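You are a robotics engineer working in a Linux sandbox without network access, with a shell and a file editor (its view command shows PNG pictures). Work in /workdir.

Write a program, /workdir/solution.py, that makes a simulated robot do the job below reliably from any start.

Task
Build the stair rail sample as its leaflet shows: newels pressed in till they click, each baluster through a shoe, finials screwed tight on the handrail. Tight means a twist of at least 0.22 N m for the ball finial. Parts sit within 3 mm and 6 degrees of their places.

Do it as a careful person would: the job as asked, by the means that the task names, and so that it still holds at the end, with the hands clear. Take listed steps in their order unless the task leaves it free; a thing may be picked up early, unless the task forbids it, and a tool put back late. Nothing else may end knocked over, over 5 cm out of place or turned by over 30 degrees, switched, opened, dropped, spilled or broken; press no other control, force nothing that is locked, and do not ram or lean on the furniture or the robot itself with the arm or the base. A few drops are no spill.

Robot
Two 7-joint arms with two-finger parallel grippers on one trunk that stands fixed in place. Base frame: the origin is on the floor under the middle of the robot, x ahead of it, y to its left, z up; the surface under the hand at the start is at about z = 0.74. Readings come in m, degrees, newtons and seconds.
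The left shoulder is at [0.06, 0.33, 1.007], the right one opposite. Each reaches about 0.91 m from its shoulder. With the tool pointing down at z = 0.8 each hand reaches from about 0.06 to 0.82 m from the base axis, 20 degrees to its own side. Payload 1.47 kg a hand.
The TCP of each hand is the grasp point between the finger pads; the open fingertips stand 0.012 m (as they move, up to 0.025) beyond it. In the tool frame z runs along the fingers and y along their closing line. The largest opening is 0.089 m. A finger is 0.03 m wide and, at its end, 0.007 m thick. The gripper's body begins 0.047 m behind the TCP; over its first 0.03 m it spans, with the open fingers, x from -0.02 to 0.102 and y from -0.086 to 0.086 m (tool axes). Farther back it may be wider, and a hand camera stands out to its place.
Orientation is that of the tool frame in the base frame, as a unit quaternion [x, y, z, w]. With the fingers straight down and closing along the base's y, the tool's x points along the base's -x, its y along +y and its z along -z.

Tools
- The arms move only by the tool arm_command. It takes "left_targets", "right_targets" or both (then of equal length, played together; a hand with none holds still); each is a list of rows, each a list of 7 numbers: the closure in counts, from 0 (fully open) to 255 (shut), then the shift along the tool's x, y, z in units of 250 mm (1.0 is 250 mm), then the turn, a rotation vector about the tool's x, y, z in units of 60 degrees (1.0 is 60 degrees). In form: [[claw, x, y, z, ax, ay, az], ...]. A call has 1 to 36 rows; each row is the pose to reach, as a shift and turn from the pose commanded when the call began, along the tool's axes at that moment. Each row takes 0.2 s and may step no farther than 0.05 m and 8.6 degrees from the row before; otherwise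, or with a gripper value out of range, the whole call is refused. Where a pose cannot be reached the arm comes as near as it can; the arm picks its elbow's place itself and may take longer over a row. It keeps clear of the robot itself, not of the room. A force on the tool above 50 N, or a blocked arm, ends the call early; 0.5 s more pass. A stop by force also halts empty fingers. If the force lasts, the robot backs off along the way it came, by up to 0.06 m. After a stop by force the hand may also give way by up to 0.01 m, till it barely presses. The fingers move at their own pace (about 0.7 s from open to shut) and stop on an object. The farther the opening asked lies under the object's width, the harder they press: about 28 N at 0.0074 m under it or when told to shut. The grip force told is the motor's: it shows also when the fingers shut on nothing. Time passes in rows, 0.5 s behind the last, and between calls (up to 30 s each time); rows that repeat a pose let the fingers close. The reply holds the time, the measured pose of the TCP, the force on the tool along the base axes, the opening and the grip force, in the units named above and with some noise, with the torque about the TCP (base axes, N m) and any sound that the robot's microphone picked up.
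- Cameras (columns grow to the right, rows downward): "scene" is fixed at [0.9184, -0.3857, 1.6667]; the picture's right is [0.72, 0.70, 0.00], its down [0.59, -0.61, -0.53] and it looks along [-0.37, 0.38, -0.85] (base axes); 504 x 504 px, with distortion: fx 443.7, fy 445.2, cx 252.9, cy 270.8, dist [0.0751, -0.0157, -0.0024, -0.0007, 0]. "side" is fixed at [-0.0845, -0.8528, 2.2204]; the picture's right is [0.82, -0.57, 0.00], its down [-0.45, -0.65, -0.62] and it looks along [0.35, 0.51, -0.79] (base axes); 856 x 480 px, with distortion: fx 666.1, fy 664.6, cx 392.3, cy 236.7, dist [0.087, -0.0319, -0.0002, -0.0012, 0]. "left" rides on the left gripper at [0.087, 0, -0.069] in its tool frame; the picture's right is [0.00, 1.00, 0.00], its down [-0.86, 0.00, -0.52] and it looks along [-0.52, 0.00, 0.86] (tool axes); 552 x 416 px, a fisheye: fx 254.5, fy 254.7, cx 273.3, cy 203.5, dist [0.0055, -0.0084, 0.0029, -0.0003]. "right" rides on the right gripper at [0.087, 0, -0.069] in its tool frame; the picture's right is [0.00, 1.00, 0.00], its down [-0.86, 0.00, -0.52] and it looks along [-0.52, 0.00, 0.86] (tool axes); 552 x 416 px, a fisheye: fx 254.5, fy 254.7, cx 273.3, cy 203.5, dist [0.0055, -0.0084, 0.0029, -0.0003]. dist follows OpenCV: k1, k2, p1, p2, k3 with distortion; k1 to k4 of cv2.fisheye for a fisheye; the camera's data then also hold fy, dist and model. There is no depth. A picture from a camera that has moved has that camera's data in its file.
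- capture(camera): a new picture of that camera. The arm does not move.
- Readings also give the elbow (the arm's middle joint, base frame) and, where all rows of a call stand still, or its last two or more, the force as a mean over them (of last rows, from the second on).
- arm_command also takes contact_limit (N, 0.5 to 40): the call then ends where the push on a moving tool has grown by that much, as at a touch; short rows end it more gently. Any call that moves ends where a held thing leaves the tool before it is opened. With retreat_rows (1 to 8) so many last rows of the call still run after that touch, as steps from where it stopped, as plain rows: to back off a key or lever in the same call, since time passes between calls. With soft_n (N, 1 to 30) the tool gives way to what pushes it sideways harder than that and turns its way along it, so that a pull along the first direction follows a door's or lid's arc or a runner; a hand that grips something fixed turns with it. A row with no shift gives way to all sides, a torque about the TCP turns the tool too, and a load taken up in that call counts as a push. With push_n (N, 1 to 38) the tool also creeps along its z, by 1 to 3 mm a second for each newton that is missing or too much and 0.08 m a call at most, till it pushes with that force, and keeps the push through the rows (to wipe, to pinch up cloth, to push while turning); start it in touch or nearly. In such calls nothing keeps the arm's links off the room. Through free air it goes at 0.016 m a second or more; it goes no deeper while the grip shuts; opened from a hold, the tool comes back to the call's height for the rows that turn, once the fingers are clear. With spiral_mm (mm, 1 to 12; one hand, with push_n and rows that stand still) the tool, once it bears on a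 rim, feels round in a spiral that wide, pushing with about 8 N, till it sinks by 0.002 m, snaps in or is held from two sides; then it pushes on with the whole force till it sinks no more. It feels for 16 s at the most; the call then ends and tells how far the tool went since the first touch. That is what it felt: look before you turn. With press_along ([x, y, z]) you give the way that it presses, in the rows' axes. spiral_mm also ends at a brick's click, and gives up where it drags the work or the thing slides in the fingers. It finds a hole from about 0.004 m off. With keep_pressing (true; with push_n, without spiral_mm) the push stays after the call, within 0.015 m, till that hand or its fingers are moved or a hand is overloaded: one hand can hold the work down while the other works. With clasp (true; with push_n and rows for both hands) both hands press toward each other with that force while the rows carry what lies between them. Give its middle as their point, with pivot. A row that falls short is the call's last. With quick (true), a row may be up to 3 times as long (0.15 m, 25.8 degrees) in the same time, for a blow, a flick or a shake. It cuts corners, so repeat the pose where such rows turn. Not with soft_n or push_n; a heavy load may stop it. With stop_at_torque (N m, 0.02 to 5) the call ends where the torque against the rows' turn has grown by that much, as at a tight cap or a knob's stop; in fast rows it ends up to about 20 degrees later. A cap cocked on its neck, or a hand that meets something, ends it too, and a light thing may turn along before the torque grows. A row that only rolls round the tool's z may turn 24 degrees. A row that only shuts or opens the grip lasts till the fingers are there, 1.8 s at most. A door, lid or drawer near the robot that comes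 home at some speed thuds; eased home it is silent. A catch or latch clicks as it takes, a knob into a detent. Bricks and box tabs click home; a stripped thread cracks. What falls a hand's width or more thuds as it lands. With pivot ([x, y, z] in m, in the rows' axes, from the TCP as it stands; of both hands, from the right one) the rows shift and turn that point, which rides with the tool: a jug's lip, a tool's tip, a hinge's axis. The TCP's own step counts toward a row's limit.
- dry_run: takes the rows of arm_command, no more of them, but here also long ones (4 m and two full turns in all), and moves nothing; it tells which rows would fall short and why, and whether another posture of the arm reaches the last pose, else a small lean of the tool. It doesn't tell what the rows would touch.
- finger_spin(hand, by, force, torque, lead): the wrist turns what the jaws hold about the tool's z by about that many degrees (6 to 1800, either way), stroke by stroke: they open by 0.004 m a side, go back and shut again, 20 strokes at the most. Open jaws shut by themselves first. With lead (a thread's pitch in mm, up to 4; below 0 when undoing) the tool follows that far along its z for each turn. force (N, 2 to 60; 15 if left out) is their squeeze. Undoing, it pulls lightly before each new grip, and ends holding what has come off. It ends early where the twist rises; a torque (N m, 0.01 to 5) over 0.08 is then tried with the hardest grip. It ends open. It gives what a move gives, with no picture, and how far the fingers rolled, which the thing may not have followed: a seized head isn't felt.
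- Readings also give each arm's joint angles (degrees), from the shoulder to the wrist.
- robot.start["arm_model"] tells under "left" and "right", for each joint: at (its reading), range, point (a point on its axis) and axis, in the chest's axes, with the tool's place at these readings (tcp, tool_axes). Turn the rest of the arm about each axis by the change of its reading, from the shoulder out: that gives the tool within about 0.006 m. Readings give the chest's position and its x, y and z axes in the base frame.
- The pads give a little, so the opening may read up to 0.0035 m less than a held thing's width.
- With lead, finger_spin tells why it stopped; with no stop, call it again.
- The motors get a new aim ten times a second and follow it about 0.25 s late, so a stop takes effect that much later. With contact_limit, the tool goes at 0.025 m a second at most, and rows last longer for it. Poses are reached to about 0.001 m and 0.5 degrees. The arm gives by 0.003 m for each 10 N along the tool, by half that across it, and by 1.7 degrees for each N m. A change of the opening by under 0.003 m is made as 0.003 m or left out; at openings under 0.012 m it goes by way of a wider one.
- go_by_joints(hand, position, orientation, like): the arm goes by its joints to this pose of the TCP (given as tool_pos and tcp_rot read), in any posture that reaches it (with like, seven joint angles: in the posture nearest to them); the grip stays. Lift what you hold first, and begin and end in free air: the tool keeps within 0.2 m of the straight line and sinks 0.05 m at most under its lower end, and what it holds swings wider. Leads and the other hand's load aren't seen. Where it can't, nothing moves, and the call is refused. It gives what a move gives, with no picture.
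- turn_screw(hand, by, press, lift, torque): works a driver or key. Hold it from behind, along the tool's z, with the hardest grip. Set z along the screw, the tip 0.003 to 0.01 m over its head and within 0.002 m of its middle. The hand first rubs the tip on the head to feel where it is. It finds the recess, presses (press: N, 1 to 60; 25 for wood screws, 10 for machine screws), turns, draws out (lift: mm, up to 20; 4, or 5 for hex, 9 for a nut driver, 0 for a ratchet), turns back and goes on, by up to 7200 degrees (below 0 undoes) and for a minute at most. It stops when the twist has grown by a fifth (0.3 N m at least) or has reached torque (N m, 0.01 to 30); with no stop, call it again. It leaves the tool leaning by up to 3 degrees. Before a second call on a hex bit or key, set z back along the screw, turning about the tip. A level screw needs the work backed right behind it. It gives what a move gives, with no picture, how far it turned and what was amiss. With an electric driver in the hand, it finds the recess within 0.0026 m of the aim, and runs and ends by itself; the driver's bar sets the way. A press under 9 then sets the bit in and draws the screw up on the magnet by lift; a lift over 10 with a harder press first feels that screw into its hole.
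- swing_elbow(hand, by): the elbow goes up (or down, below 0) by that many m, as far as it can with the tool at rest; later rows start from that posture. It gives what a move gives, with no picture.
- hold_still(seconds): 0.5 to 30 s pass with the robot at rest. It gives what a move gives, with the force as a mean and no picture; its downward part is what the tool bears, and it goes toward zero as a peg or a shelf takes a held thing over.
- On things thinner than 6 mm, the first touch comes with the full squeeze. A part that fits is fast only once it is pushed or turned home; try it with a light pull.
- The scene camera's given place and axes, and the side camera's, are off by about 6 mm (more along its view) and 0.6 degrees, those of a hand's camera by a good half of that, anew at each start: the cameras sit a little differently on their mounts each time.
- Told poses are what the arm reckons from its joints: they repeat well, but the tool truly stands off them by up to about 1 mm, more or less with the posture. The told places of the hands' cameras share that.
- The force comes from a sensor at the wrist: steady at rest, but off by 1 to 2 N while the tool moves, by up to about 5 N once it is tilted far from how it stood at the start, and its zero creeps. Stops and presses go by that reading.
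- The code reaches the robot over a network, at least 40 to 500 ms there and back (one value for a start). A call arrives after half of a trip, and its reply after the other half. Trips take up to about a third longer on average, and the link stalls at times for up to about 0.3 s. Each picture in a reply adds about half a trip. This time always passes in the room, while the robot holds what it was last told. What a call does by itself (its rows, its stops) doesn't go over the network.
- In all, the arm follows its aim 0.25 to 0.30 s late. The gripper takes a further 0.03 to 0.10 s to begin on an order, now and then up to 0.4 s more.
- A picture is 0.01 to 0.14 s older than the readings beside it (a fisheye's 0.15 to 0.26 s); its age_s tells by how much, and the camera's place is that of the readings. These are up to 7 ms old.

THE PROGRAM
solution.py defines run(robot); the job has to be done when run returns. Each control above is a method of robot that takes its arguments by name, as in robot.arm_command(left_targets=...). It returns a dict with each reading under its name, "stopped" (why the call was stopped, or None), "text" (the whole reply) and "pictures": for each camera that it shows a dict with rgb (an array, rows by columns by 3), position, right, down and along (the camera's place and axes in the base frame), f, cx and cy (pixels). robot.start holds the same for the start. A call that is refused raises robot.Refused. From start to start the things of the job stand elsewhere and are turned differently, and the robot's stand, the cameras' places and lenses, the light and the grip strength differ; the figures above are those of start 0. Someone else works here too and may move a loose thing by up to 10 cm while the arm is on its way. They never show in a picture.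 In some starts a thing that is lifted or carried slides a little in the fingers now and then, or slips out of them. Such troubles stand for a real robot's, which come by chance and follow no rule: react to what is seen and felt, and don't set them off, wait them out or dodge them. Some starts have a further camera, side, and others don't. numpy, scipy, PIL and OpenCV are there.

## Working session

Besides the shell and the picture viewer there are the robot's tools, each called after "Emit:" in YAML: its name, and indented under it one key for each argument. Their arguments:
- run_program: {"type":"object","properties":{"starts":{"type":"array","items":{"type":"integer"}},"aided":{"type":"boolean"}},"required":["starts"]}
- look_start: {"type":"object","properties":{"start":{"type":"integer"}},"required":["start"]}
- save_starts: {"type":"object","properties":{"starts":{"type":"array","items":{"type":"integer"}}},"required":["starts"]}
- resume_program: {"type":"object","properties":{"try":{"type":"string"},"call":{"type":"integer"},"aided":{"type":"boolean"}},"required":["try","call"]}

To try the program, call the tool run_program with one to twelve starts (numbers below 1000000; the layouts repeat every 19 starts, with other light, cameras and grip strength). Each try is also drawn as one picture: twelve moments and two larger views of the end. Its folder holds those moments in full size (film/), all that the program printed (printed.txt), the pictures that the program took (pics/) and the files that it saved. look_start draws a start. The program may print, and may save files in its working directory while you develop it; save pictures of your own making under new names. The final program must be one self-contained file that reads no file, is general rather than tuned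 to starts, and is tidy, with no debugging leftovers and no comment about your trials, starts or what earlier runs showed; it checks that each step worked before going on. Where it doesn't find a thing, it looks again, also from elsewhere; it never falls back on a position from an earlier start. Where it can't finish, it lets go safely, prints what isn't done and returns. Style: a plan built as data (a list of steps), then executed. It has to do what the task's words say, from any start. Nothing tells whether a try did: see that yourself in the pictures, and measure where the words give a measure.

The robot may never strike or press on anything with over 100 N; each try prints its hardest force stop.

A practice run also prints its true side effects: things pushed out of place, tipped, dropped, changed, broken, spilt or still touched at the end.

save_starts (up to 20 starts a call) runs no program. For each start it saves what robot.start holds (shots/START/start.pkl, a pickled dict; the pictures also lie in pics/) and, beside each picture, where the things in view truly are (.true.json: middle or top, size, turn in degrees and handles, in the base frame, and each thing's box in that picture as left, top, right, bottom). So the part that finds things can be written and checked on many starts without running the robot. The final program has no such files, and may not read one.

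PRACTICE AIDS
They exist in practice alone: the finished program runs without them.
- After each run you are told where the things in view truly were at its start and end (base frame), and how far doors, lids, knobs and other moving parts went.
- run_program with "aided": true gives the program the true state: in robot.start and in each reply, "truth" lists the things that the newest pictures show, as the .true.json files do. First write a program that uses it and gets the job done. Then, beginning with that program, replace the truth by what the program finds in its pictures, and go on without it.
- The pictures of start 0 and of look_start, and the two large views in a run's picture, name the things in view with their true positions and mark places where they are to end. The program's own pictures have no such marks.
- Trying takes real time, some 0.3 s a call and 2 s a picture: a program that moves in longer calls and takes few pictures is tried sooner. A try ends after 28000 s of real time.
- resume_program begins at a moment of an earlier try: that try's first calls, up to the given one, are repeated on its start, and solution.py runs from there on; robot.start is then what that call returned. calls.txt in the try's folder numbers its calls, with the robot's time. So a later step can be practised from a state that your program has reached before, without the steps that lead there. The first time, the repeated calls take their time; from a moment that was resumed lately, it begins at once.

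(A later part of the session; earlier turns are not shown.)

```bash
cd /workdir; cat src/50_plan.py src/65_layout.py
```

```text
# ---------------------------------------------------------------- planning grasps and paths

FURNITURE = box_table([(200, 1600, -900, 900, 600, TABLE / MM), (-120, 180, -480, 480, 600, 765),
                       (-100, 30, -50, 50, 600, 1700), (1060, 1600, -900, 900, 600, 1000),
                       (0, 1600, 860, 1000, 600, 1700), (0, 1600, -1000, -860, 600, 1700)])
COLUMNS = joined(placed(shift(0.06, y) @ turn("z", yaw), box_table([(-100, 100, -100, 100, 740, 1090)]))
                 for y in (-0.33, 0.33) for yaw in (0, 30, 60))
RETREATS = [(0.07, 0), (0.05, 0.04), (0.02, 0.06), (0.045, 0), (0.1, 0), (0.07, 0.07), (0.13, 0), (0.02, 0.11)]

Grasps = namedtuple("Grasps", "tools costs width")
Visit = namedtuple("Visit", "pose tool askew width opening outside raised")
Move = namedtuple("Move", "part arm take leave cost")


class Handling:
    """How a shape is gripped and how it goes into its seat, in millimetres.

    It is gripped across its y on patches (x0, x1, z0, z1). heart is where the pads had best be and need the least
    area they cover. hover is the height over the seat for a last look, slide what it goes by its own weight and
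    play how far it may be off and still go in. It is lowered till it is pushed back with touch newtons; with less
    than home to go, it has found its way in. ends are the places along a long part that need a look of their own.
    most_lean limits how the hand may stand at the seat. A small part may be pinched askew by the degrees listed:
    it then turns square in the fingers. sideways is the (width, patch) by which it may be gripped across its z.
    """

    def __init__(self, shape, width, patches, heart, need, hover, home, play, slide=0, touch=6, ends=(),
                 leans=range(-180, 180, 5), most_lean=91, askew=(0,), sideways=None):
        self.shape, self.touch, self.ends, self.most_lean, self.askew = shape, touch, ends, most_lean, askew
        self.hover, self.home, self.play, self.slide = hover * MM, home * MM, play * MM, slide * MM
        self.sides = np.array(shape.alike()[::max(1, shape.turns // 12)])
        groups = [self._group(lean, patch, heart, need, width * MM) for lean in leans for patch in patches]
        for roll, lean in itertools.product((90, -90) if sideways else (), range(-30, 31, 10)):
            group = self._group(lean, sideways[1], (0, 0), need, sideways[0] * MM)
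            groups.append(Grasps(shift(*shape.middle) @ turn("x", roll) @ group.tools, group.costs + 3, group.width))
        self.groups = [group for group in groups if len(group.tools)]

    @staticmethod
    def _group(lean, patch, heart, need, width):
        """The grasps on one patch at one lean, the cheapest first."""
        (x0, x1, z0, z1), tip = patch, finger_tip(width) / MM
        spots = np.stack(np.meshgrid(np.linspace(x0, x1, 15), 0, np.linspace(z0, z1, 15)), -1).reshape(-1, 3)
        centred = tool_pose(np.clip([heart[0], 0, heart[1]], spots.min(0), spots.max(0)), 0, lean)
        offsets = np.stack(np.meshgrid([-16, -10, -5, 0, 5, 10, 16], 0, np.arange(-tip - 8, 15, 1.5)), -1)
        offsets = offsets.reshape(-1, 3)
        x, _, z = np.moveaxis(carry(inverse(centred), spots) - offsets[:, None], -1, 0)
        touched = (np.abs(x) < 14) & (z < tip - 1) & (z > tip - 36)
        area = touched.mean(1) * (x1 - x0) * (z1 - z0) + 1e-9
        off = np.linalg.norm((touched @ spots)[:, ::2] / (touched.sum(1)[:, None] + 1e-9) - heart, axis=1)
        costs = 1.5 * need / area + off / 60 + np.abs(offsets[:, 0]) / 40 + np.abs(offsets[:, 2] + 5) / 100
        order = np.argsort(costs)
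        order = order[area[order] > need]
        tools = np.tile(centred, (len(order), 1, 1))
        tools[:, :3, 3] = carry(centred, offsets[order]) * MM
        return Grasps(tools, costs[order], width)


UPRIGHT = range(-60, 61, 5)
ON_NEWEL = dict(width=42, heart=(0, 158), need=330, hover=37, home=14, play=1.2)
ON_BALUSTER = dict(width=12.7, patches=[(-6, 6, 152, 182), (-6, 6, 40, 78)], heart=(0, 168), need=150, hover=90,
                   home=22, play=0.9)
ON_SKIRT = dict(width=59, patches=[(-29, 29, 0, 17.5)], heart=(0, 9), need=70, hover=223, home=10, play=1.2, slide=20)
HANDLING = {handling.shape: handling for handling in [
    Handling(SHOE_RAIL, 46, [(x - 14, x + 14, 0, 16) for x in (0, -55, 55)], (0, 8), 150, hover=30, home=6, play=1,
             touch=4, leans=UPRIGHT),
    Handling(HANDRAIL, 52, [(-14, 14, 9, 33)], (0, 20), 330, hover=68, home=5, play=1, touch=3, ends=NEWEL_HOLES,
             leans=[*UPRIGHT, *range(150, 211, 15)], sideways=(40, (-14, 14, -20, 20))),
    Handling(SHOE, 32, [(-16, 16, 0, 9.5)], (0, 5), 28, hover=25, home=10, play=1,
             askew=(0, 15, -15, 30, -30, 42, -42)),
    Handling(TWISTED, **ON_BALUSTER), Handling(KNUCKLE, **ON_BALUSTER),
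    Handling(WHITE_NEWEL, patches=[(-21, 21, 135, 178), (-21, 21, 85, 125), (-21, 21, 25, 62)], **ON_NEWEL),
    Handling(OAK_NEWEL, patches=[(-21, 21, 148, 178), (-21, 21, 25, 62)], **ON_NEWEL),
    Handling(WHITE_SKIRT, **ON_SKIRT), Handling(OAK_SKIRT, **ON_SKIRT),
    Handling(FINIAL, 35, [(-4, 4, 30.4, 38.4)], (0, 34.4), 55, hover=48, home=10.5, play=1.2, touch=4,
             most_lean=1, sideways=(52, (-4, 4, -4, 4)))]}


def room_of(parts, *more, slack=0.0):
    """The boxes of the furniture and of the parts; the latter are taken to be smaller all round by slack."""
    boxes = (placed(part.pose, part.shape.boxes) for part in parts)
    return joined([FURNITURE, COLUMNS, *more, *((poses, halves - slack) for poses, halves in boxes)])


def hand_gaps(tools, opening, room, far=0.02):
    """The least gap of the fingers and of the rest of the hand to the room, for each tool pose."""
    poses, halves = box_table(gripper_rows(opening))
    found = gaps(tools[:, None] @ poses, halves, room, far)
    return found[:, :4].min(1), found[:, 4:].min(1)


def near(room, point, radius):
    keep = point_gaps(point[None], room)[0] < radius
    return room[0][keep], room[1][keep]


def lean_of(tools):
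    """Radians by which tools lean away from pointing straight down."""
    return np.arccos(np.clip(-tools[..., 2, 2], -1, 1))


class Site:
    """A pose at which a part is taken or left, among other things. The ways to hold it are keyed (side, group).

    A seat is entered from the part's hover, any other site from where the part is free of its surroundings.
    """

    def __init__(self, part, pose, others, is_seat=False, askew=0, slack=0.0):
        shape = part.shape
        self.part, self.pose, self.others, self.askew, self.handling = part, pose, others, askew, HANDLING[shape]
        self.around = room_of(others, slack=slack)
        self.room = joined([self.around, placed(pose, shape.boxes)])
        self.close = near(self.room, carry(pose, shape.middle), 0.35)
        self.rise = self.handling.hover - self.handling.slide if is_seat else 0.02 + next(
            z for z in np.arange(0.005, 1, 0.005)
            if gaps(*placed(shift(z=z) @ pose, shape.boxes), self.around).min() > 0.0015)
        self.sides = pose @ turn("z", askew) @ self.handling.sides
        self.firsts = self.sides[:, None] @ np.array([group.tools[0] for group in self.handling.groups])
        self.usable = (is_seat | (np.abs(self.firsts[..., 2, 1]) < 0.55)) & \
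            (lean_of(self.firsts) < np.radians(self.handling.most_lean if is_seat else 91))
        self._postures, self._costs, self._crowding, self._visits = {}, {}, {}, {}

    def costs(self, arm):
        """What each key costs the arm as far as is known: 0 before it is tried, infinite where it is of no use."""
        return self._costs.setdefault(arm, np.where(self.usable, 0.0, np.inf))

    def reach(self, arm, groups):
        """Works out the arm's postures for the groups that are marked True."""
        costs = self.costs(arm)
        new = (costs == 0) & groups
        if new.any():
            postures, strains = arm.chain.postures(self.firsts[new])
            costs[new] = strains + 0.35 * lean_of(self.firsts[new]) ** 2 + arm.tries_at(self.firsts[new]) ** 2
            self._postures.update({(arm, tuple(key)): posture for key, posture in zip(np.argwhere(new), postures)})

    def keys(self, arm):
        """(key, posture, cost) of the ways to hold it that the arm has been found to reach."""
        costs = self.costs(arm)
        return [(key, self._postures[arm, key], costs[key])
                for key in map(tuple, np.argwhere((costs > 0) & np.isfinite(costs)))]

    def tools(self, key):
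        return self.sides[key[0]] @ self.handling.groups[key[1]].tools

    def crowding(self, key):
        """For each grasp of a key: what its lack of room costs, and the opening with which to come and go."""
        if key not in self._crowding:
            tools, width = self.tools(key), self.handling.groups[key[1]].width
            costs, openings = np.full(len(tools), np.inf), np.zeros(len(tools))
            shut = hand_gaps(tools, width, near(self.around, tools[0, :3, 3], 0.12), 0.004)[0]
            span = width * np.abs(turn("z", self.askew)[0, :2]).sum()
            for play, penalty in ((0.005, 0), (0.0025, 0.7)):
                tried = np.flatnonzero(np.isinf(costs) & (shut > 0.0014))
                fingers, body = hand_gaps(tools[tried], span + 2 * play, self.close)
                fingers = np.minimum(fingers, shut[tried])
                cost = penalty + 2 * np.exp(-np.maximum(body, 0) / 0.005) + np.exp(-np.maximum(fingers, 0) / 0.001)
                costs[tried] = np.where((fingers > 0.0014) & (body > 0.004), cost, np.inf)
                openings[tried] = span + 2 * play
            self._crowding[key] = costs, openings
            for table in self._costs.values() if np.isinf(costs).all() else []:
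                table[key] = np.inf
        return self._crowding[key]

    def visit(self, arm, key, grasp):
        """The ways of the empty and of the laden hand at a grasp, or None where they are not clear."""
        if (arm, key, grasp) not in self._visits:
            self._visits[arm, key, grasp] = self._visit(arm, key, grasp)
        if self._visits[arm, key, grasp] is None:
            self.costs(arm)[key] = np.inf
        return self._visits[arm, key, grasp]

    def _visit(self, arm, key, grasp):
        tool, opening, width = self.tools(key)[grasp], self.crowding(key)[1][grasp], self.handling.groups[key[1]].width
        joints, arrived = arm.chain.solve(tool, self._postures[arm, key], limits=Chain.EASY)
        lifted = line(tool, shift(z=self.rise) @ tool)
        laden = arm.sweep(joints[0], lifted, width, self.around) if arrived[0] else None
        if laden is None or arm.clearance(laden, width, arm.neighbour) < 0.01:
            return None
        for back, up in RETREATS:
            outside = shift(z=up) @ tool @ shift(z=-back)
            empty = arm.sweep(joints[0], line(tool, outside, 0.01), opening, self.room)
            if empty is not None and all(arm.clearance(empty[-1:], wide, joined([self.room, arm.neighbour])) > 0.007
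                                         for wide in (opening, 0.012, 0.04, 0.07)):
                return Visit(self.pose, tool, self.askew, width, opening,
                             Stop(outside, empty[-1]), Stop(lifted[-1], laden[-1]))
        return None

    def is_open(self, arms):
        """Whether any hand gets at the part."""
        for arm in arms:
            self.reach(arm, True)
            for key, _, _ in self.keys(arm):
                costs = self.crowding(key)[0] + self.handling.groups[key[1]].costs
                if np.isfinite(costs.min()) and self.visit(arm, key, costs.argmin()):
                    return True
        return False


def best_move(arms, here, there, below=np.inf):
    """The cheapest move of one hand between two sites, or None; leave.pose is the part's pose at its end."""
    handling, ranked, best, routeless = here.handling, [], None, set()
    for arm in arms:
        for site, other in ((here, there), (there, here)):
            site.reach(arm, np.isfinite(other.costs(arm)).any(0))
        ends = {}
        for key, last, cost in there.keys(arm):
            ends.setdefault(key[1], []).append((key, last, cost))
        for key, first, cost in here.keys(arm):
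            ranked += [(cost + more + 0.1 * np.abs(first - last).max(), arm, key, end)
                       for end, last, more in ends.get(key[1], [])]
    ranked.sort(key=lambda item: item[0] + handling.groups[item[2][1]].costs[0])
    for cost, arm, key, end in ranked:
        own = handling.groups[key[1]].costs
        if cost + own[0] > below - 0.15:
            break
        if (arm, key) in routeless or np.isinf(here.costs(arm)[key] + there.costs(arm)[end]) \
                or np.isinf(here.crowding(key)[0]).all():
            continue
        costs = cost + own + here.crowding(key)[0] + there.crowding(end)[0]
        grasp = costs.argmin()
        take = here.visit(arm, key, grasp) if costs[grasp] < below else None
        leave = take and there.visit(arm, end, grasp)
        if leave:
            load = placed(inverse(take.tool) @ here.pose, handling.shape.boxes)
            corners = arm.route(take.raised.joints, leave.raised, take.width, here.around, load)
            if corners is None:
                routeless.add((arm, key))
                continue
            leave = leave._replace(pose=there.pose @ handling.sides[end[0]] @ inverse(handling.sides[key[0]]),
                                   raised=leave.raised._replace(via=corners[1:-1]))
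            best, below = Move(here.part, arm, take, leave, costs[grasp]), costs[grasp]
    return best

# ---------------------------------------------------------------- choosing moves

# Where a part belongs on the base (mm). It goes onto the hosts within span of it; looks are spots (x, z) of the
# base that have to be seen beforehand, as the laden hand's camera misses them.
Place = namedtuple("Place", "name x z host span looks", defaults=("nothing", 0, ()))
RAIL = [Place("shoe rail", 0, 32)]
SHOES = [Place("shoe", x, 48, "shoe rail", 102) for x in BALUSTER_HOLES]
BALUSTERS = [Place(kind + " baluster", x, 8, "shoe rail", 102)
             for kind, x in zip(("twisted", "knuckle", "knuckle", "twisted"), BALUSTER_HOLES)]
NEWELS = [Place(kind + " newel", x, 10, looks=((x, 32),)) for kind, x in zip(("white", "oak"), NEWEL_HOLES)]
SKIRTS = [Place(kind + " skirt", x, 32, "newel") for kind, x in zip(("white", "oak"), NEWEL_HOLES)]
TOP = [Place("handrail", 0, 190, "newel", 170, tuple((x, 200) for x in NEWEL_HOLES))]
FINIALS = [Place("finial", x, 230, "handrail", 170) for x in NEWEL_HOLES]
PLACES = RAIL + SHOES + BALUSTERS + NEWELS + SKIRTS + TOP + FINIALS

# How the fingertips may stand on a part to draw it along, the most upright first, and their way down onto it.
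DRAG_STANCES = np.array([tool_pose((0, 0, 0), yaw, tilt) @ turn("x", roll) @ shift(x=0.012 * np.sign(tilt))
                         for lean in (0, 18, -18, 36, -36) for tilt, roll in sorted({(0, lean), (lean, 0)})
                         for yaw in range(0, 360, 15)])
DIP = shift(z=-0.028)


class Layout:
    """The things on the table, and the moves by which a part gets to its place.

    slack is by how much the fingers may come closer to other things than they like, in taking a part.
    stopovers are the poses by way of which a part was meant to go on.
    """

    def __init__(self, hands):
        self.hands, self.parts, self.ground, self.rng = hands, [], None, np.random.default_rng(0)
        self.slack, self.stopovers = 0.0, defaultdict(list)

    @property
    def base(self):
        return self.named("base")[0]

    def named(self, name):
        return [part for part in self.parts if part.name == name]

    def without(self, *parts):
        return [part for part in self.parts if part not in parts]

    def built_at(self, place):
        return next((part for part in self.parts if part.place is place and part.seat is not None), None)

    def bare_shoes(self):
        """The shoes on the rail that no baluster holds yet."""
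        return [self.built_at(shoe) for shoe, baluster in zip(SHOES, BALUSTERS)
                if self.built_at(shoe) and not self.built_at(baluster)]

    def loose_for(self, place, parts):
        """The loose parts that may go to the place, those that were laid ready for it first."""
        fitting = [part for part in parts if part.name == place.name and part.seat is None]
        return [part for part in fitting if part.place is place] or [part for part in fitting if not part.place] \
            or fitting

    def seat_of(self, place):
        return self.base.pose @ shift(place.x * MM, 0, place.z * MM)

    def set_pose(self, part, pose):
        """Notes where a part is; what is built on it moves along."""
        part.pose = pose
        if part.seat is not None:
            part.seat = inverse(self.base.pose) @ pose
        for other in self.parts if part.shape is BASE else []:
            if other.seat is not None:
                other.pose = pose @ other.seat

    def mark_ground(self):
        """Notes the stretch of the table on which things may be put down."""
        corners = [carry(part.pose, part.shape.corners)[:, :2] for part in self.without(*self.named("leaflet"))]
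        self.ground = cv2.convexHull(np.concatenate(corners).astype(np.float32))

    def inland(self, point):
        """How far within that stretch a point lies."""
        return cv2.pointPolygonTest(self.ground, point[:2], True)

    def sites(self, part, place):
        """The part's present site and its seat, among the things as they will stand when its turn comes."""
        others = self.without(part)
        for earlier in PLACES[:PLACES.index(place)]:
            for used in [] if self.built_at(earlier) else self.loose_for(earlier, others)[:1]:
                others[others.index(used)] = Part("", used.shape, self.seat_of(earlier))
        seat = shift(z=HANDLING[part.shape].slide) @ self.seat_of(place)
        return Site(part, part.pose, others, slack=self.slack), Site(part, seat, others, is_seat=True)

    def next_move(self, place):
        """A move that brings a part to the place, else one that paves the way, else None; and whether it is direct."""
        for self.slack in (0.0, 0.002):
            direct = self.direct_move(place)
            move = direct or self.detour(place)
            if move:
                break
        return move, bool(direct)

    def direct_move(self, place):
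        best = None
        for part in self.loose_for(place, self.parts):
            best = best_move(self.hands, *self.sites(part, place), best.cost if best else np.inf) or best
        return best

    def detour(self, place):
        """A move to somewhere on the table: of a part for the place, else of one that stands in its way."""
        options = self.loose_for(place, self.parts)
        for part in options:
            move = self.relay(part, self.sites(part, place)[1])
            if move:
                return move
        for blocker in filter(None, map(self.blocker_of, options)):
            own = next(place for place in PLACES if place.name == blocker.name and not self.built_at(place))
            move = self.relay(blocker, self.sites(blocker, own)[1])
            if move:
                return move
        return None

    def open_site(self, part, others):
        """The part's present site if any hand gets at it among the others, else None."""
        sites = (Site(part, part.pose, others, askew=askew, slack=self.slack) for askew in HANDLING[part.shape].askew)
        return next((site for site in sites if site.is_open(self.hands)), None)

    def loose_beside(self, part):
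        """The other parts that are not yet built in, the nearest first."""
        return sorted((other for other in self.without(part) if other.seat is None and other.shape in HANDLING),
                      key=lambda other: np.linalg.norm(other.middle[:2] - part.middle[:2]))

    def is_hemmed_in(self, part):
        """Whether the things that stay where they are keep the hands from the part."""
        return not self.open_site(part, self.without(part, *self.loose_beside(part)))

    def blocker_of(self, part):
        """A loose part that keeps the hands from this one, or None."""
        loose = self.loose_beside(part)
        for count in range(len(loose) + 1):
            if self.open_site(part, self.without(part, *loose[:count])):
                return loose[count - 1] if count else None
        return None

    def resting_places(self, part):
        """Poses on free ground in which the part would lie still, with their gaps: planned ones, then chance ones."""
        is_upset = part.pose[2, 2] < 0.7
        rests = [rest for kind in RESTS[part.shape] for rest in kind if rest.steady and (rest.heights or is_upset)]
        room = joined(placed(other.pose, other.shape.boxes) for other in self.without(part))
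        by_chance = (rests[k].at(*self.rng.uniform(*AREA.T), self.rng.uniform(0, 360))
                     for k in self.rng.integers(len(rests), size=8000))
        for pose in itertools.chain(self.stopovers[part], by_chance):
            if all(self.inland(corner) > 0.015 for corner in carry(pose, part.shape.corners[::3])):
                gap = gaps(*placed(pose, part.shape.boxes), room, 0.1).min()
                if gap > 0.025:
                    yield pose, gap

    def relay(self, part, there):
        """The first of two moves that bring the part to there, or at need the first of three."""
        here = self.open_site(part, self.without(part))
        best, below, early, late = None, np.inf, [], []
        for count, (pose, gap) in enumerate(itertools.islice(self.resting_places(part), 150 if here else 0)):
            between, cramped = Site(part, pose, here.others), 2 * np.exp(-gap / 0.025)
            last = best_move(self.hands, Site(part, pose, there.others), there, below - cramped - 1)
            first = last and best_move(self.hands, here, between, below - cramped - last.cost)
            if first:
                best, below = first, first.cost + last.cost + cramped
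            elif last:
                late.append((cramped + last.cost, count, between))
            else:
                early.append((cramped, count, between))
            if best and count > 30:
                break
        return best or self.long_relay(here, sorted(early), sorted(late))

    def long_relay(self, here, early, late):
        """The first move of the cheapest way from here by an early site to a late one; both are listed with costs."""
        best, below, stopover = None, np.inf, []
        for cost, _, site in early if late else []:
            first = best_move(self.hands, here, site, below - cost - late[0][0] - 1)
            for more, _, onward in late if first else []:
                second = best_move(self.hands, site, onward, below - cost - first.cost - more)
                if second:
                    best, below, stopover = first, cost + first.cost + second.cost + more, [onward.pose]
        if best:
            self.stopovers[here.part] += stopover
        return best

    def roomy_steps(self, part):
        """Short steps that take the part away from its neighbours but not toward the table's edge, the best first."""
        room = joined(placed(other.pose, other.shape.boxes) for other in self.without(part))

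        def room_after(step):
            return sum(gaps(*placed(shift(*step[:3, 3] * share) @ part.pose, part.shape.boxes), room).min()
                       for share in (0.3, 1))
        steps = [shift(*carry(turn("z", yaw), (0.03, 0, 0))) for yaw in np.arange(self.rng.uniform(0, 24), 360, 24)]
        steps = [step for step in steps if self.inland(carry(step, part.middle)) > min(0.04, self.inland(part.middle))]
        return sorted(steps, key=room_after, reverse=True)[:5]

    def ways_to_drag(self, part):
        """(step, tool poses over the part from which a dip and the step are clear, opening) for a low part."""
        top, room = carry(part.pose, part.shape.corners)[:, 2].max(), room_of(self.without(part))
        spot, opening = (carry(part.pose, BALL), 0.014) if part.shape is FINIAL else (part.middle, 0)
        over = shift(*spot[:2], top + 0.02) @ DRAG_STANCES @ shift(z=-finger_tip(opening))
        for step in self.roomy_steps(part) if top < TABLE + 0.07 else []:
            is_clear = np.min([hand_gaps(way @ over, opening, room) for way in (DIP, step @ DIP)], (0, 1)) > 0.002
            is_astride = (np.abs(over[:, :3, 1] @ unit(step[:3, 3])) > 0.7) & (np.abs(over[:, 2, 1]) < 0.1)
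            tools = over[is_clear & (is_astride | (not opening))]
            if len(tools):
                yield step, tools, opening
```

```bash
cd /workdir; ls -lt dev | head -40; cat build.py dev/ed.py
```

```text
total 300
-rw-r--r-- 1 agent agent  2114 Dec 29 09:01 lean_hook.py
-rw-r--r-- 1 agent agent  3289 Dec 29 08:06 t_drop.py
-rw-r--r-- 1 agent agent  1367 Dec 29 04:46 t_mix.py
-rw-r--r-- 1 agent agent  1155 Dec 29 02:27 drag_hook.py
-rw-r--r-- 1 agent agent  1178 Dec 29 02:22 t_shoes.py
-rw-r--r-- 1 agent agent  2495 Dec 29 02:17 t_stud.py
-rw-r--r-- 1 agent agent 14959 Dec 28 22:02 resume_hook.py
-rw-r--r-- 1 agent agent  1719 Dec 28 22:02 mkresume.py
-rw-r--r-- 1 agent agent   501 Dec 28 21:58 t_flip.py
-rw-r--r-- 1 agent agent  1105 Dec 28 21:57 x11.py
-rw-r--r-- 1 agent agent   365 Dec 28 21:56 x10.py
-rw-r--r-- 1 agent agent   907 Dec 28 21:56 x9.py
-rw-r--r-- 1 agent agent  3293 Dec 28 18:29 inject_hook.py
-rw-r--r-- 1 agent agent  1019 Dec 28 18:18 t_fallen2.py
-rw-r--r-- 1 agent agent  3871 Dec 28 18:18 t_route.py
-rw-r--r-- 1 agent agent  1148 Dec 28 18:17 t_slide.py
-rw-r--r-- 1 agent agent  1016 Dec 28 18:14 yaws.py
-rw-r--r-- 1 agent agent   798 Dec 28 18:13 catches.py
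-rw-r--r-- 1 agent agent  1147 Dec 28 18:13 slides.py
-rw-r--r-- 1 agent agent   520 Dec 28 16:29 t_bal.py
-rw-r--r-- 1 agent agent  1347 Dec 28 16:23 t_find.py
-rw-r--r-- 1 agent agent  1542 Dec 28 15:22 t_fallen.py
-rw-r--r-- 1 agent agent  4992 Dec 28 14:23 drop_hook.py
-rw-r--r-- 1 agent agent  4460 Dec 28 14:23 log_hook.py
-rw-r--r-- 1 agent agent  1072 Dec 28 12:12 S.py
-rw-r--r-- 1 agent agent  2634 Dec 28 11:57 x_pinch.py
-rw-r--r-- 1 agent agent  1603 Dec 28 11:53 x5.py
-rw-r--r-- 1 agent agent  1882 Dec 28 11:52 stats.py
-rw-r--r-- 1 agent agent  1432 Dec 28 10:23 t_syn.py
-rw-r--r-- 1 agent agent  1174 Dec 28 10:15 mkhook.py
-rw-r--r-- 1 agent agent 51184 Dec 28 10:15 cache_hook.py
-rw-r--r-- 1 agent agent  1855 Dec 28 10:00 why.py
-rw-r--r-- 1 agent agent  1034 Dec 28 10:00 t_close.py
-rw-r--r-- 1 agent agent  1832 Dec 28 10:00 e1.py
-rw-r--r-- 1 agent agent   791 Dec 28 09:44 x4.py
-rw-r--r-- 1 agent agent  1426 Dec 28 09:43 x2.py
-rw-r--r-- 1 agent agent  1599 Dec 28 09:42 x3.py
-rw-r--r-- 1 agent agent  1190 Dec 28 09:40 x1.py
-rw-r--r-- 1 agent agent  1823 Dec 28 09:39 t_grip.py
import glob,sys
# build.py [devfile] : concatenates src/*.py (+ a dev hook file) into solution.py
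src=''.join(open(f).read() for f in sorted(glob.glob('/workdir/src/*.py'))).rstrip()+'\n'
def text(): return src
if __name__=='__main__':
    extra=''.join('\n\n'+open(f).read() for f in sys.argv[1:])
    open('/workdir/solution.py','w').write(src+extra)
    print(len(src.splitlines()),'lines')
def edit(p,*pairs):
    p='/workdir/'+p
    s=open(p).read()
    for a,b in pairs:
        assert s.count(a)==1,(s.count(a),a)
        s=s.replace(a,b)
    open(p,'w').write(s)
```

```bash
cd /workdir; cat src/20_view.py src/45_arm.py; ls runs/023_start117/pics | grep png | tr '\n' ' '
```

```text
# ---------------------------------------------------------------- pictures

def told_pose(picture):
    return frame(squared([picture["right"], picture["down"], picture["along"]]).T, picture["position"])


class View:
    """A hand camera's picture with its place; mount is the camera's own error, colour its white."""

    def __init__(self, picture, tool, opening, mount=np.eye(4), colour=None):
        self.rgb = np.asarray(picture["rgb"], np.float32)
        self.told = told_pose(picture)
        self.focal = np.array([picture["f"], picture["fy"]])
        self.centre = np.array([picture["cx"], picture["cy"]])
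        self.lens = np.array(picture["dist"], float)
        self.tool, self.opening = tool, opening
        self.place(mount)
        self.sight = self._sight()
        self.balance(self.table_colour() if colour is None else colour)

    def place(self, mount):
        self.pose = self.told @ mount
        self.eye = self.pose[:3, 3]

    def project(self, points):
        x, y, z = np.moveaxis((points - self.eye) @ self.pose[:3, :3], -1, 0)
        radius = np.hypot(x, y) + 1e-9
        t = np.minimum(np.arctan2(radius, z), 1.6)
        k, t2 = self.lens, t * t
        scale = t * (1 + t2 * (k[0] + t2 * (k[1] + t2 * (k[2] + t2 * k[3])))) / radius
        return np.stack([x * scale * self.focal[0] + self.centre[0], y * scale * self.focal[1] + self.centre[1]], -1)

    @staticmethod
    def read(image, pixels, mode=cv2.INTER_LINEAR):
        grid = np.asarray(pixels, np.float32)
        values = cv2.remap(image, grid.reshape(len(grid), -1, 2), None, mode)
        return values.reshape(grid.shape[:-1] + image.shape[2:])

    def shows(self, pixels, past_fingers=False):
        """Whether the room is seen at the pixels; what lies between the fingers is not hidden by them."""
        return self.read(self.sight, pixels, cv2.INTER_NEAREST) + past_fingers > 1

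    def _sight(self):
        """What each pixel shows: 0 the lens's rim or the palm, 1 a finger, 2 the room."""
        height, width = self.rgb.shape[:2]
        v, u = np.mgrid[:height, :width]
        free = (np.hypot(u - self.centre[0], v - self.centre[1]) < 0.49 * width).astype(np.uint8)
        free[:2], free[int(0.86 * height):], free[:, :2], free[:, -2:] = 0, 0, 0, 0
        framed = free.copy()
        for row in gripper_rows(self.opening)[:8]:
            spans = [np.linspace(low, high, 4) * MM for low, high in np.reshape(row, (3, 2))]
            pixels = self.project(carry(self.tool, np.array(list(itertools.product(*spans)))))
            cv2.fillConvexPoly(free, cv2.convexHull(pixels.round().astype(np.int32)), 0)
        return cv2.erode(free + framed, np.ones((5, 5), np.uint8))

    def _table_pixels(self):
        pixels = self.project(table_grid(0.008)).reshape(-1, 1, 2)
        colours = self.read(self.rgb, pixels)[self.shows(pixels)] + 1
        return colours[colours.sum(1) > 150] if len(colours) > 200 else self.rgb[self.sight > 1] + 1

    def table_colour(self):
        colours = self._table_pixels()
        warmth = (colours[:, 0] - colours[:, 2]) / colours.sum(1)
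        grey = np.median(colours[warmth < np.percentile(warmth, 20) + 0.05], 0)
        return grey / grey.mean()

    def balance(self, colour):
        """Two channels, lightness and warmth, in which the table reads about (1, 0)."""
        colours = self._table_pixels() / colour
        grey = colours[np.abs(colours[:, 0] - colours[:, 2]) < 0.06 * colours.sum(1)]
        level = np.clip(np.median(grey), 90, 200) if len(grey) > 50 else 140
        red, green, blue = np.moveaxis(self.rgb / (colour * level).astype(np.float32), -1, 0)
        self.tones = cv2.GaussianBlur(np.dstack([(red + green + blue) / 3, red - blue]), (0, 0), 0.6)


def stuff_of(tones):
    """How much lightness and warmth look like wood, iron and white paint, each from 0 to 1."""
    light, warmth = tones[..., 0], tones[..., 1] / (tones[..., 0] + 0.1)
    wood = np.clip((warmth - 0.15) / 0.3, 0, 1)
    iron = np.clip((0.6 - light) / 0.25, 0, 1) * (1 - wood)
    white = np.clip((light - 0.95) / 0.4, 0, 1) * (1 - wood)
    return np.stack([wood, iron, white], -1)


AREA = np.array([[0.2, 1.0], [-0.7, 0.72]])


def table_grid(step, z=TABLE, area=AREA):
    xs, ys = (np.arange(low, high, step, dtype=np.float32) for low, high in area)
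    return np.stack(np.broadcast_arrays(xs[:, None], ys[None], np.float32(z)), -1)


# ---------------------------------------------------------------- calibration of a hand's camera

def table_matches(views, reach):
    """Spots of the table's grain found in two views each: (view, view, ray, ray), rays in camera axes."""
    grid, half, grains, usable = table_grid(MM), 12, [], []
    for view in views:
        pixels = view.project(grid)
        tones = view.read(view.tones, pixels, cv2.INTER_CUBIC)
        rays = unit(grid - view.eye)
        bare = (stuff_of(cv2.GaussianBlur(tones, (0, 0), 1.5))[..., :2].sum(-1) < 0.15) & (rays[..., 2] < -0.6)
        bare &= (rays @ view.pose[:3, 2] > 0.55) & view.shows(pixels)
        usable.append(cv2.erode(bare.astype(np.uint8), np.ones((2 * half + 5,) * 2, np.uint8), borderValue=0))
        light = np.log(np.maximum(tones[..., 0], 0.05))
        grains.append(cv2.GaussianBlur(light, (0, 0), 1) - cv2.GaussianBlur(light, (0, 0), 6))
    found, wide = [], half + reach
    for i, j in itertools.combinations(range(len(views)), 2):
        both = np.pad((usable[i] & usable[j])[wide:-wide, wide:-wide], wide)
        spots = cv2.goodFeaturesToTrack(grains[i], 40, 0.02, 18, mask=both, blockSize=11) if both.any() else None
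        for v, u in ([] if spots is None else spots.reshape(-1, 2).astype(int)):
            offset = peak_offset(cv2.matchTemplate(grains[j][u - wide:u + wide + 1, v - wide:v + wide + 1],
                                                   grains[i][u - half:u + half + 1, v - half:v + half + 1],
                                                   cv2.TM_CCOEFF_NORMED))
            if offset is not None:
                found.append((i, j, carry(inverse(views[i].pose), grid[u, v]),
                              carry(inverse(views[j].pose), grid[u, v] + np.r_[offset, 0] * MM)))
    return found


def peak_offset(match):
    """Where a clear peak of a correlation lies from its middle, or None."""
    a, b = np.unravel_index(match.argmax(), match.shape)
    if match[a, b] < 0.75 or min(a, b) < 1 or max(a, b) > len(match) - 2:
        return None
    m = match[a - 1:a + 2, b - 1:b + 2].astype(float)
    mixed = (m[2, 2] + m[0, 0] - m[2, 0] - m[0, 2]) / 4
    curve = np.array([[m[2, 1] + m[0, 1] - 2 * m[1, 1], mixed], [mixed, m[1, 2] + m[1, 0] - 2 * m[1, 1]]])
    if np.linalg.eigvalsh(curve).max() > -0.02:
        return None
    return np.array([a, b]) - len(match) // 2 - np.linalg.solve(curve, [m[2, 1] - m[0, 1], m[1, 2] - m[1, 0]]) / 2


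def calibrate(views):
    """The camera's mount error that makes all views agree on the table."""
    told, spread = np.array([view.told for view in views]), np.repeat([0.004, 0.008], 3)
    error = np.zeros(6)
    for reach in (16, 5):
        matches = table_matches(views, reach)
        if len(matches) < 60:
            break
        first, second, rays_first, rays_second = (np.array(column) for column in zip(*matches))

        def residuals(scaled):
            poses = told @ nudged(np.eye(4), scaled * spread, np.zeros(3))
            spots = []
            for index, rays in ((first, rays_first), (second, rays_second)):
                eye, way = poses[index, :3, 3], np.einsum("nij,nj->ni", poses[index, :3, :3], rays)
                spots.append(eye[:, :2] + way[:, :2] * ((TABLE - eye[:, 2]) / way[:, 2])[:, None])
            return np.r_[(spots[0] - spots[1]).ravel() / 0.0003, scaled]

        for loss in ("soft_l1", "cauchy"):
            error = least_squares(residuals, error, loss=loss).x
        for view in views:
            view.place(nudged(np.eye(4), error * spread, np.zeros(3)))
    return nudged(np.eye(4), error * spread, np.zeros(3))


# A pose of the tool, the posture for it and postures by way of which it has been found to be reached.
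Stop = namedtuple("Stop", "tool joints via", defaults=((),))


class Arm:
    """What the planner knows of an arm: its chain, its posture and the grasps that it has tried.

    berth is where it waits while the other arm works, and neighbour the boxes of the other arm at its own berth.
    """

    def __init__(self, name, start):
        self.name, self.rng, self.tried = name, np.random.default_rng(0), []
        self.chain = Chain(start["arm_model"][name], np.array(start["chest position"]))
        self.joints, self.opening = np.radians(start[name + "_joint angles"]), start[name + "_grip_width"]
        self.side = 1 if name == "left" else -1
        parked = tool_pose((0.30, 0.5 * self.side, 1.1), 180)
        self.berth, self.neighbour = Stop(parked, self.chain.postures(parked[None])[0][0]), None

    def tries_at(self, tools):
        """How often a grasp much like each of these has been tried; with the part still there, it was in vain."""
        tried = np.reshape(self.tried, (-1, 4, 4))
        is_near = np.linalg.norm(tools[:, None, :3, 3] - tried[:, :3, 3], axis=2) < 0.035
        cosines = (np.einsum("aij,bij->ab", tools[:, :3, :3], tried[:, :3, :3]) - 1) / 2
        return np.sum(is_near & (cosines > np.cos(np.radians(22))), 1)

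    def boxes(self, joints):
        tool = self.chain.forward(joints)[0][0]
        cubes = np.array([shift(*point) for point in self.chain.spine(joints)[0, ::3]])
        return joined([(cubes, np.full((len(cubes), 3), 0.07)), placed(tool, box_table(gripper_rows(0.089)))])

    def link_gaps(self, joints, room):
        """The gap between the room and the forearm and wrist in each posture."""
        points = self.chain.spine(joints)[:, 12:]
        return point_gaps(points.reshape(-1, 3), room).reshape(len(points), -1).min(1) - Chain.GIRTH

    def clearance(self, joints, opening, room, load=None):
        """The least gap between the room and the arm, its hand and its load (boxes in the tool frame)."""
        poses, halves = joined([box_table(gripper_rows(opening)), *([load] if load else [])])
        tools = self.chain.forward(joints)[0]
        return min(gaps(tools[:, None] @ poses, halves, room).min(), self.link_gaps(joints, room).min())

    def sweep(self, joints, poses, opening, room):
        """The postures along a short way close to things, or None if it is not clear."""
        fingers, body = hand_gaps(np.array(poses), opening, room)
        if fingers.min() < 0.001 or body.min() < 0.0035:
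            return None
        path = self.chain.follow(joints, poses)
        return path if path is not None and self.link_gaps(np.r_[path, [joints]], room).min() > 0.008 else None

    def between(self, first, last, step=0.012):
        """Postures on the straight way in joint space, so close that no point of the hand steps further."""
        count = int(np.abs(last - first) @ [0.7, 0.7, 0.4, 0.6, 0.3, 0.35, 0.2] / step / 1.5) + 2
        return np.linspace(first, last, count)

    def route(self, start, goal, opening, room, load=None, margin=0.02):
        """Postures that lead from the start posture to the goal clear of the room, as corners of a path, or None."""
        ends = np.array([start, goal.joints])
        tools = self.chain.forward(ends)[0]
        stops, seeds = [], []
        for k, rise in itertools.product((0, 1), (0.04, 0.09, 0.16, 0.24, 0.32)):
            inward = unit((self.chain.shoulder - tools[k, :3, 3]) * [1, 1, 0])
            stops += [shift(*inward * pull + [0, 0, rise]) @ tools[k] for pull in (0, 0.04 + rise / 2)]
            seeds += [ends[k]] * 2
        for share in self.rng.random(40):
            seeds.append(ends[0] + share * (ends[1] - ends[0]))
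            stops.append(shift(*self.rng.normal((-0.05, 0, 0.15), 0.09)) @ self.chain.forward(seeds[-1])[0][0])
        nodes, arrived = self.chain.solve(np.array(stops), seeds, 20, limits=self.chain.limits * 0.96)
        nodes = np.array([*ends, *(node for node in [*goal.via, *nodes[arrived & (nodes[:, 3] < Chain.EASY[3, 1])]]
                                   if self.clearance(node[None], opening, room, load) > margin)])
        places = self.chain.forward(nodes)[0][:, :3, 3]
        lengths = 0.05 + np.linalg.norm(places[:, None] - places, axis=2) \
            + 0.15 * np.linalg.norm(nodes[:, None] - nodes, axis=2)
        tight = [min(margin, self.clearance(end[None], opening, room, load) - 0.001) for end in ends]
        checked = set()
        for _ in range(250):
            total, before = dijkstra(lengths, indices=0, return_predecessors=True)
            if np.isinf(total[1]):
                break
            path = [1]
            while path[0]:
                path.insert(0, before[path[0]])
            for a, b in zip(path, path[1:]):
                if (a, b) not in checked:
                    if not self._clear(nodes[a], nodes[b], [tight[n] if n < 2 else margin for n in (a, b)],
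                                       margin, opening, room, load):
                        lengths[a, b] = lengths[b, a] = np.inf
                        break
                    checked.add((a, b))
            else:
                return nodes[path]
        return None

    def _clear(self, first, last, tight, margin, opening, room, load):
        """Whether a leg keeps the margin; near its ends, what the ends themselves keep is enough."""
        joints = self.between(first, last)
        places = self.chain.forward(joints)[0][:, :3, 3]
        needs = np.min([least + 0.15 * np.linalg.norm(places - end, axis=1)
                        for least, end in zip(tight, places[[0, -1]])] + [np.full(len(places), margin)], 0)
        poses, halves = joined([box_table(gripper_rows(opening)), *([load] if load else [])])
        found = np.c_[gaps(self.chain.forward(joints)[0][:, None] @ poses, halves, room, margin),
                      self.link_gaps(joints, room)]
        return bool((found.min(1) >= needs - 1e-9).all())

000_left.png 000_right.png 000_scene.png 000_side.png 005_left.png 009_left.png 013_left.png 017_left.png 021_left.png 024_left.png 028_left.png 036_right.png 041_right.png 045_right.png 049_right.png 053_right.png 057_right.png 060_right.png 064_right.png 070_left.png 077_left.png 084_left.png 088_left.png 091_left.png 095_left.png 098_left.png 102_left.png 105_left.png 109_left.png 114_right.png 117_right.png 120_right.png 124_right.png 127_right.png 131_right.png 134_right.png 137_right.png 143_left.png 149_left.png 154_left.png 161_left.png 168_right.png 173_right.png 182_left.png 185_left.png 189_left.png 192_left.png 195_left.png 198_left.png 202_left.png 205_left.png 210_right.png 214_right.png 217_right.png 220_right.png 223_right.png 227_right.png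 230_right.png 236_right.png 241_right.png 246_right.png 253_right.png 256_right.png 262_right.png 267_right.png 273_right.png 279_right.png 284_right.png 290_left.png 294_left.png 297_left.png 300_left.png 303_left.png 306_left.png 309_left.png 315_right.png 318_right.png 321_right.png 324_right.png 327_right.png 331_right.png 334_right.png 337_right.png 345_left.png 350_left.png 355_left.png 362_left.png 367_right.png 372_right.png 377_right.png 384_right.png 390_left.png 395_left.png 401_left.png 410_left.png 415_left.png 420_left.png 429_left.png 434_left.png 440_left.png 451_right.png 456_right.png 460_right.png 463_right.png 472_right.png 475_right.png 480_right.png 484_right.png 487_right.png 495_right.png 503_left.png 508_left.png 513_left.png 516_left.png 525_left.png 529_right.png 534_right.png 538_right.png 541_right.png 550_right.png 554_left.png 559_left.png 564_left.png 569_left.png 730_left.png 738_left.png 741_left.png 744_left.png 748_left.png 751_left.png 754_left.png 757_left.png 762_right.png 765_right.png 768_right.png 771_right.png 774_right.png 777_right.png 780_right.png 785_left.png 788_left.png 791_left.png 794_left.png 797_left.png 800_left.png 803_left.png 806_left.png 810_right.png 813_right.png 816_right.png 819_right.png 822_right.png 825_right.png 829_right.png 833_left.png 836_left.png 839_left.png 842_left.png 845_left.png 848_left.png 851_left.png 855_right.png 858_right.png 861_right.png 864_right.png 868_right.png 871_right.png 874_right.png 878_left.png 881_left.png 884_left.png 887_left.png 890_left.png 893_left.png 896_left.png 900_right.png 903_right.png 906_right.png 910_right.png 913_right.png 916_right.png 919_right.png 922_right.png 926_left.png 929_left.png 932_left.png 935_left.png 938_left.png 941_left.png 944_left.png 947_left.png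 951_right.png 955_right.png 958_right.png 961_right.png 964_right.png 967_right.png 970_right.png 973_right.png 
```

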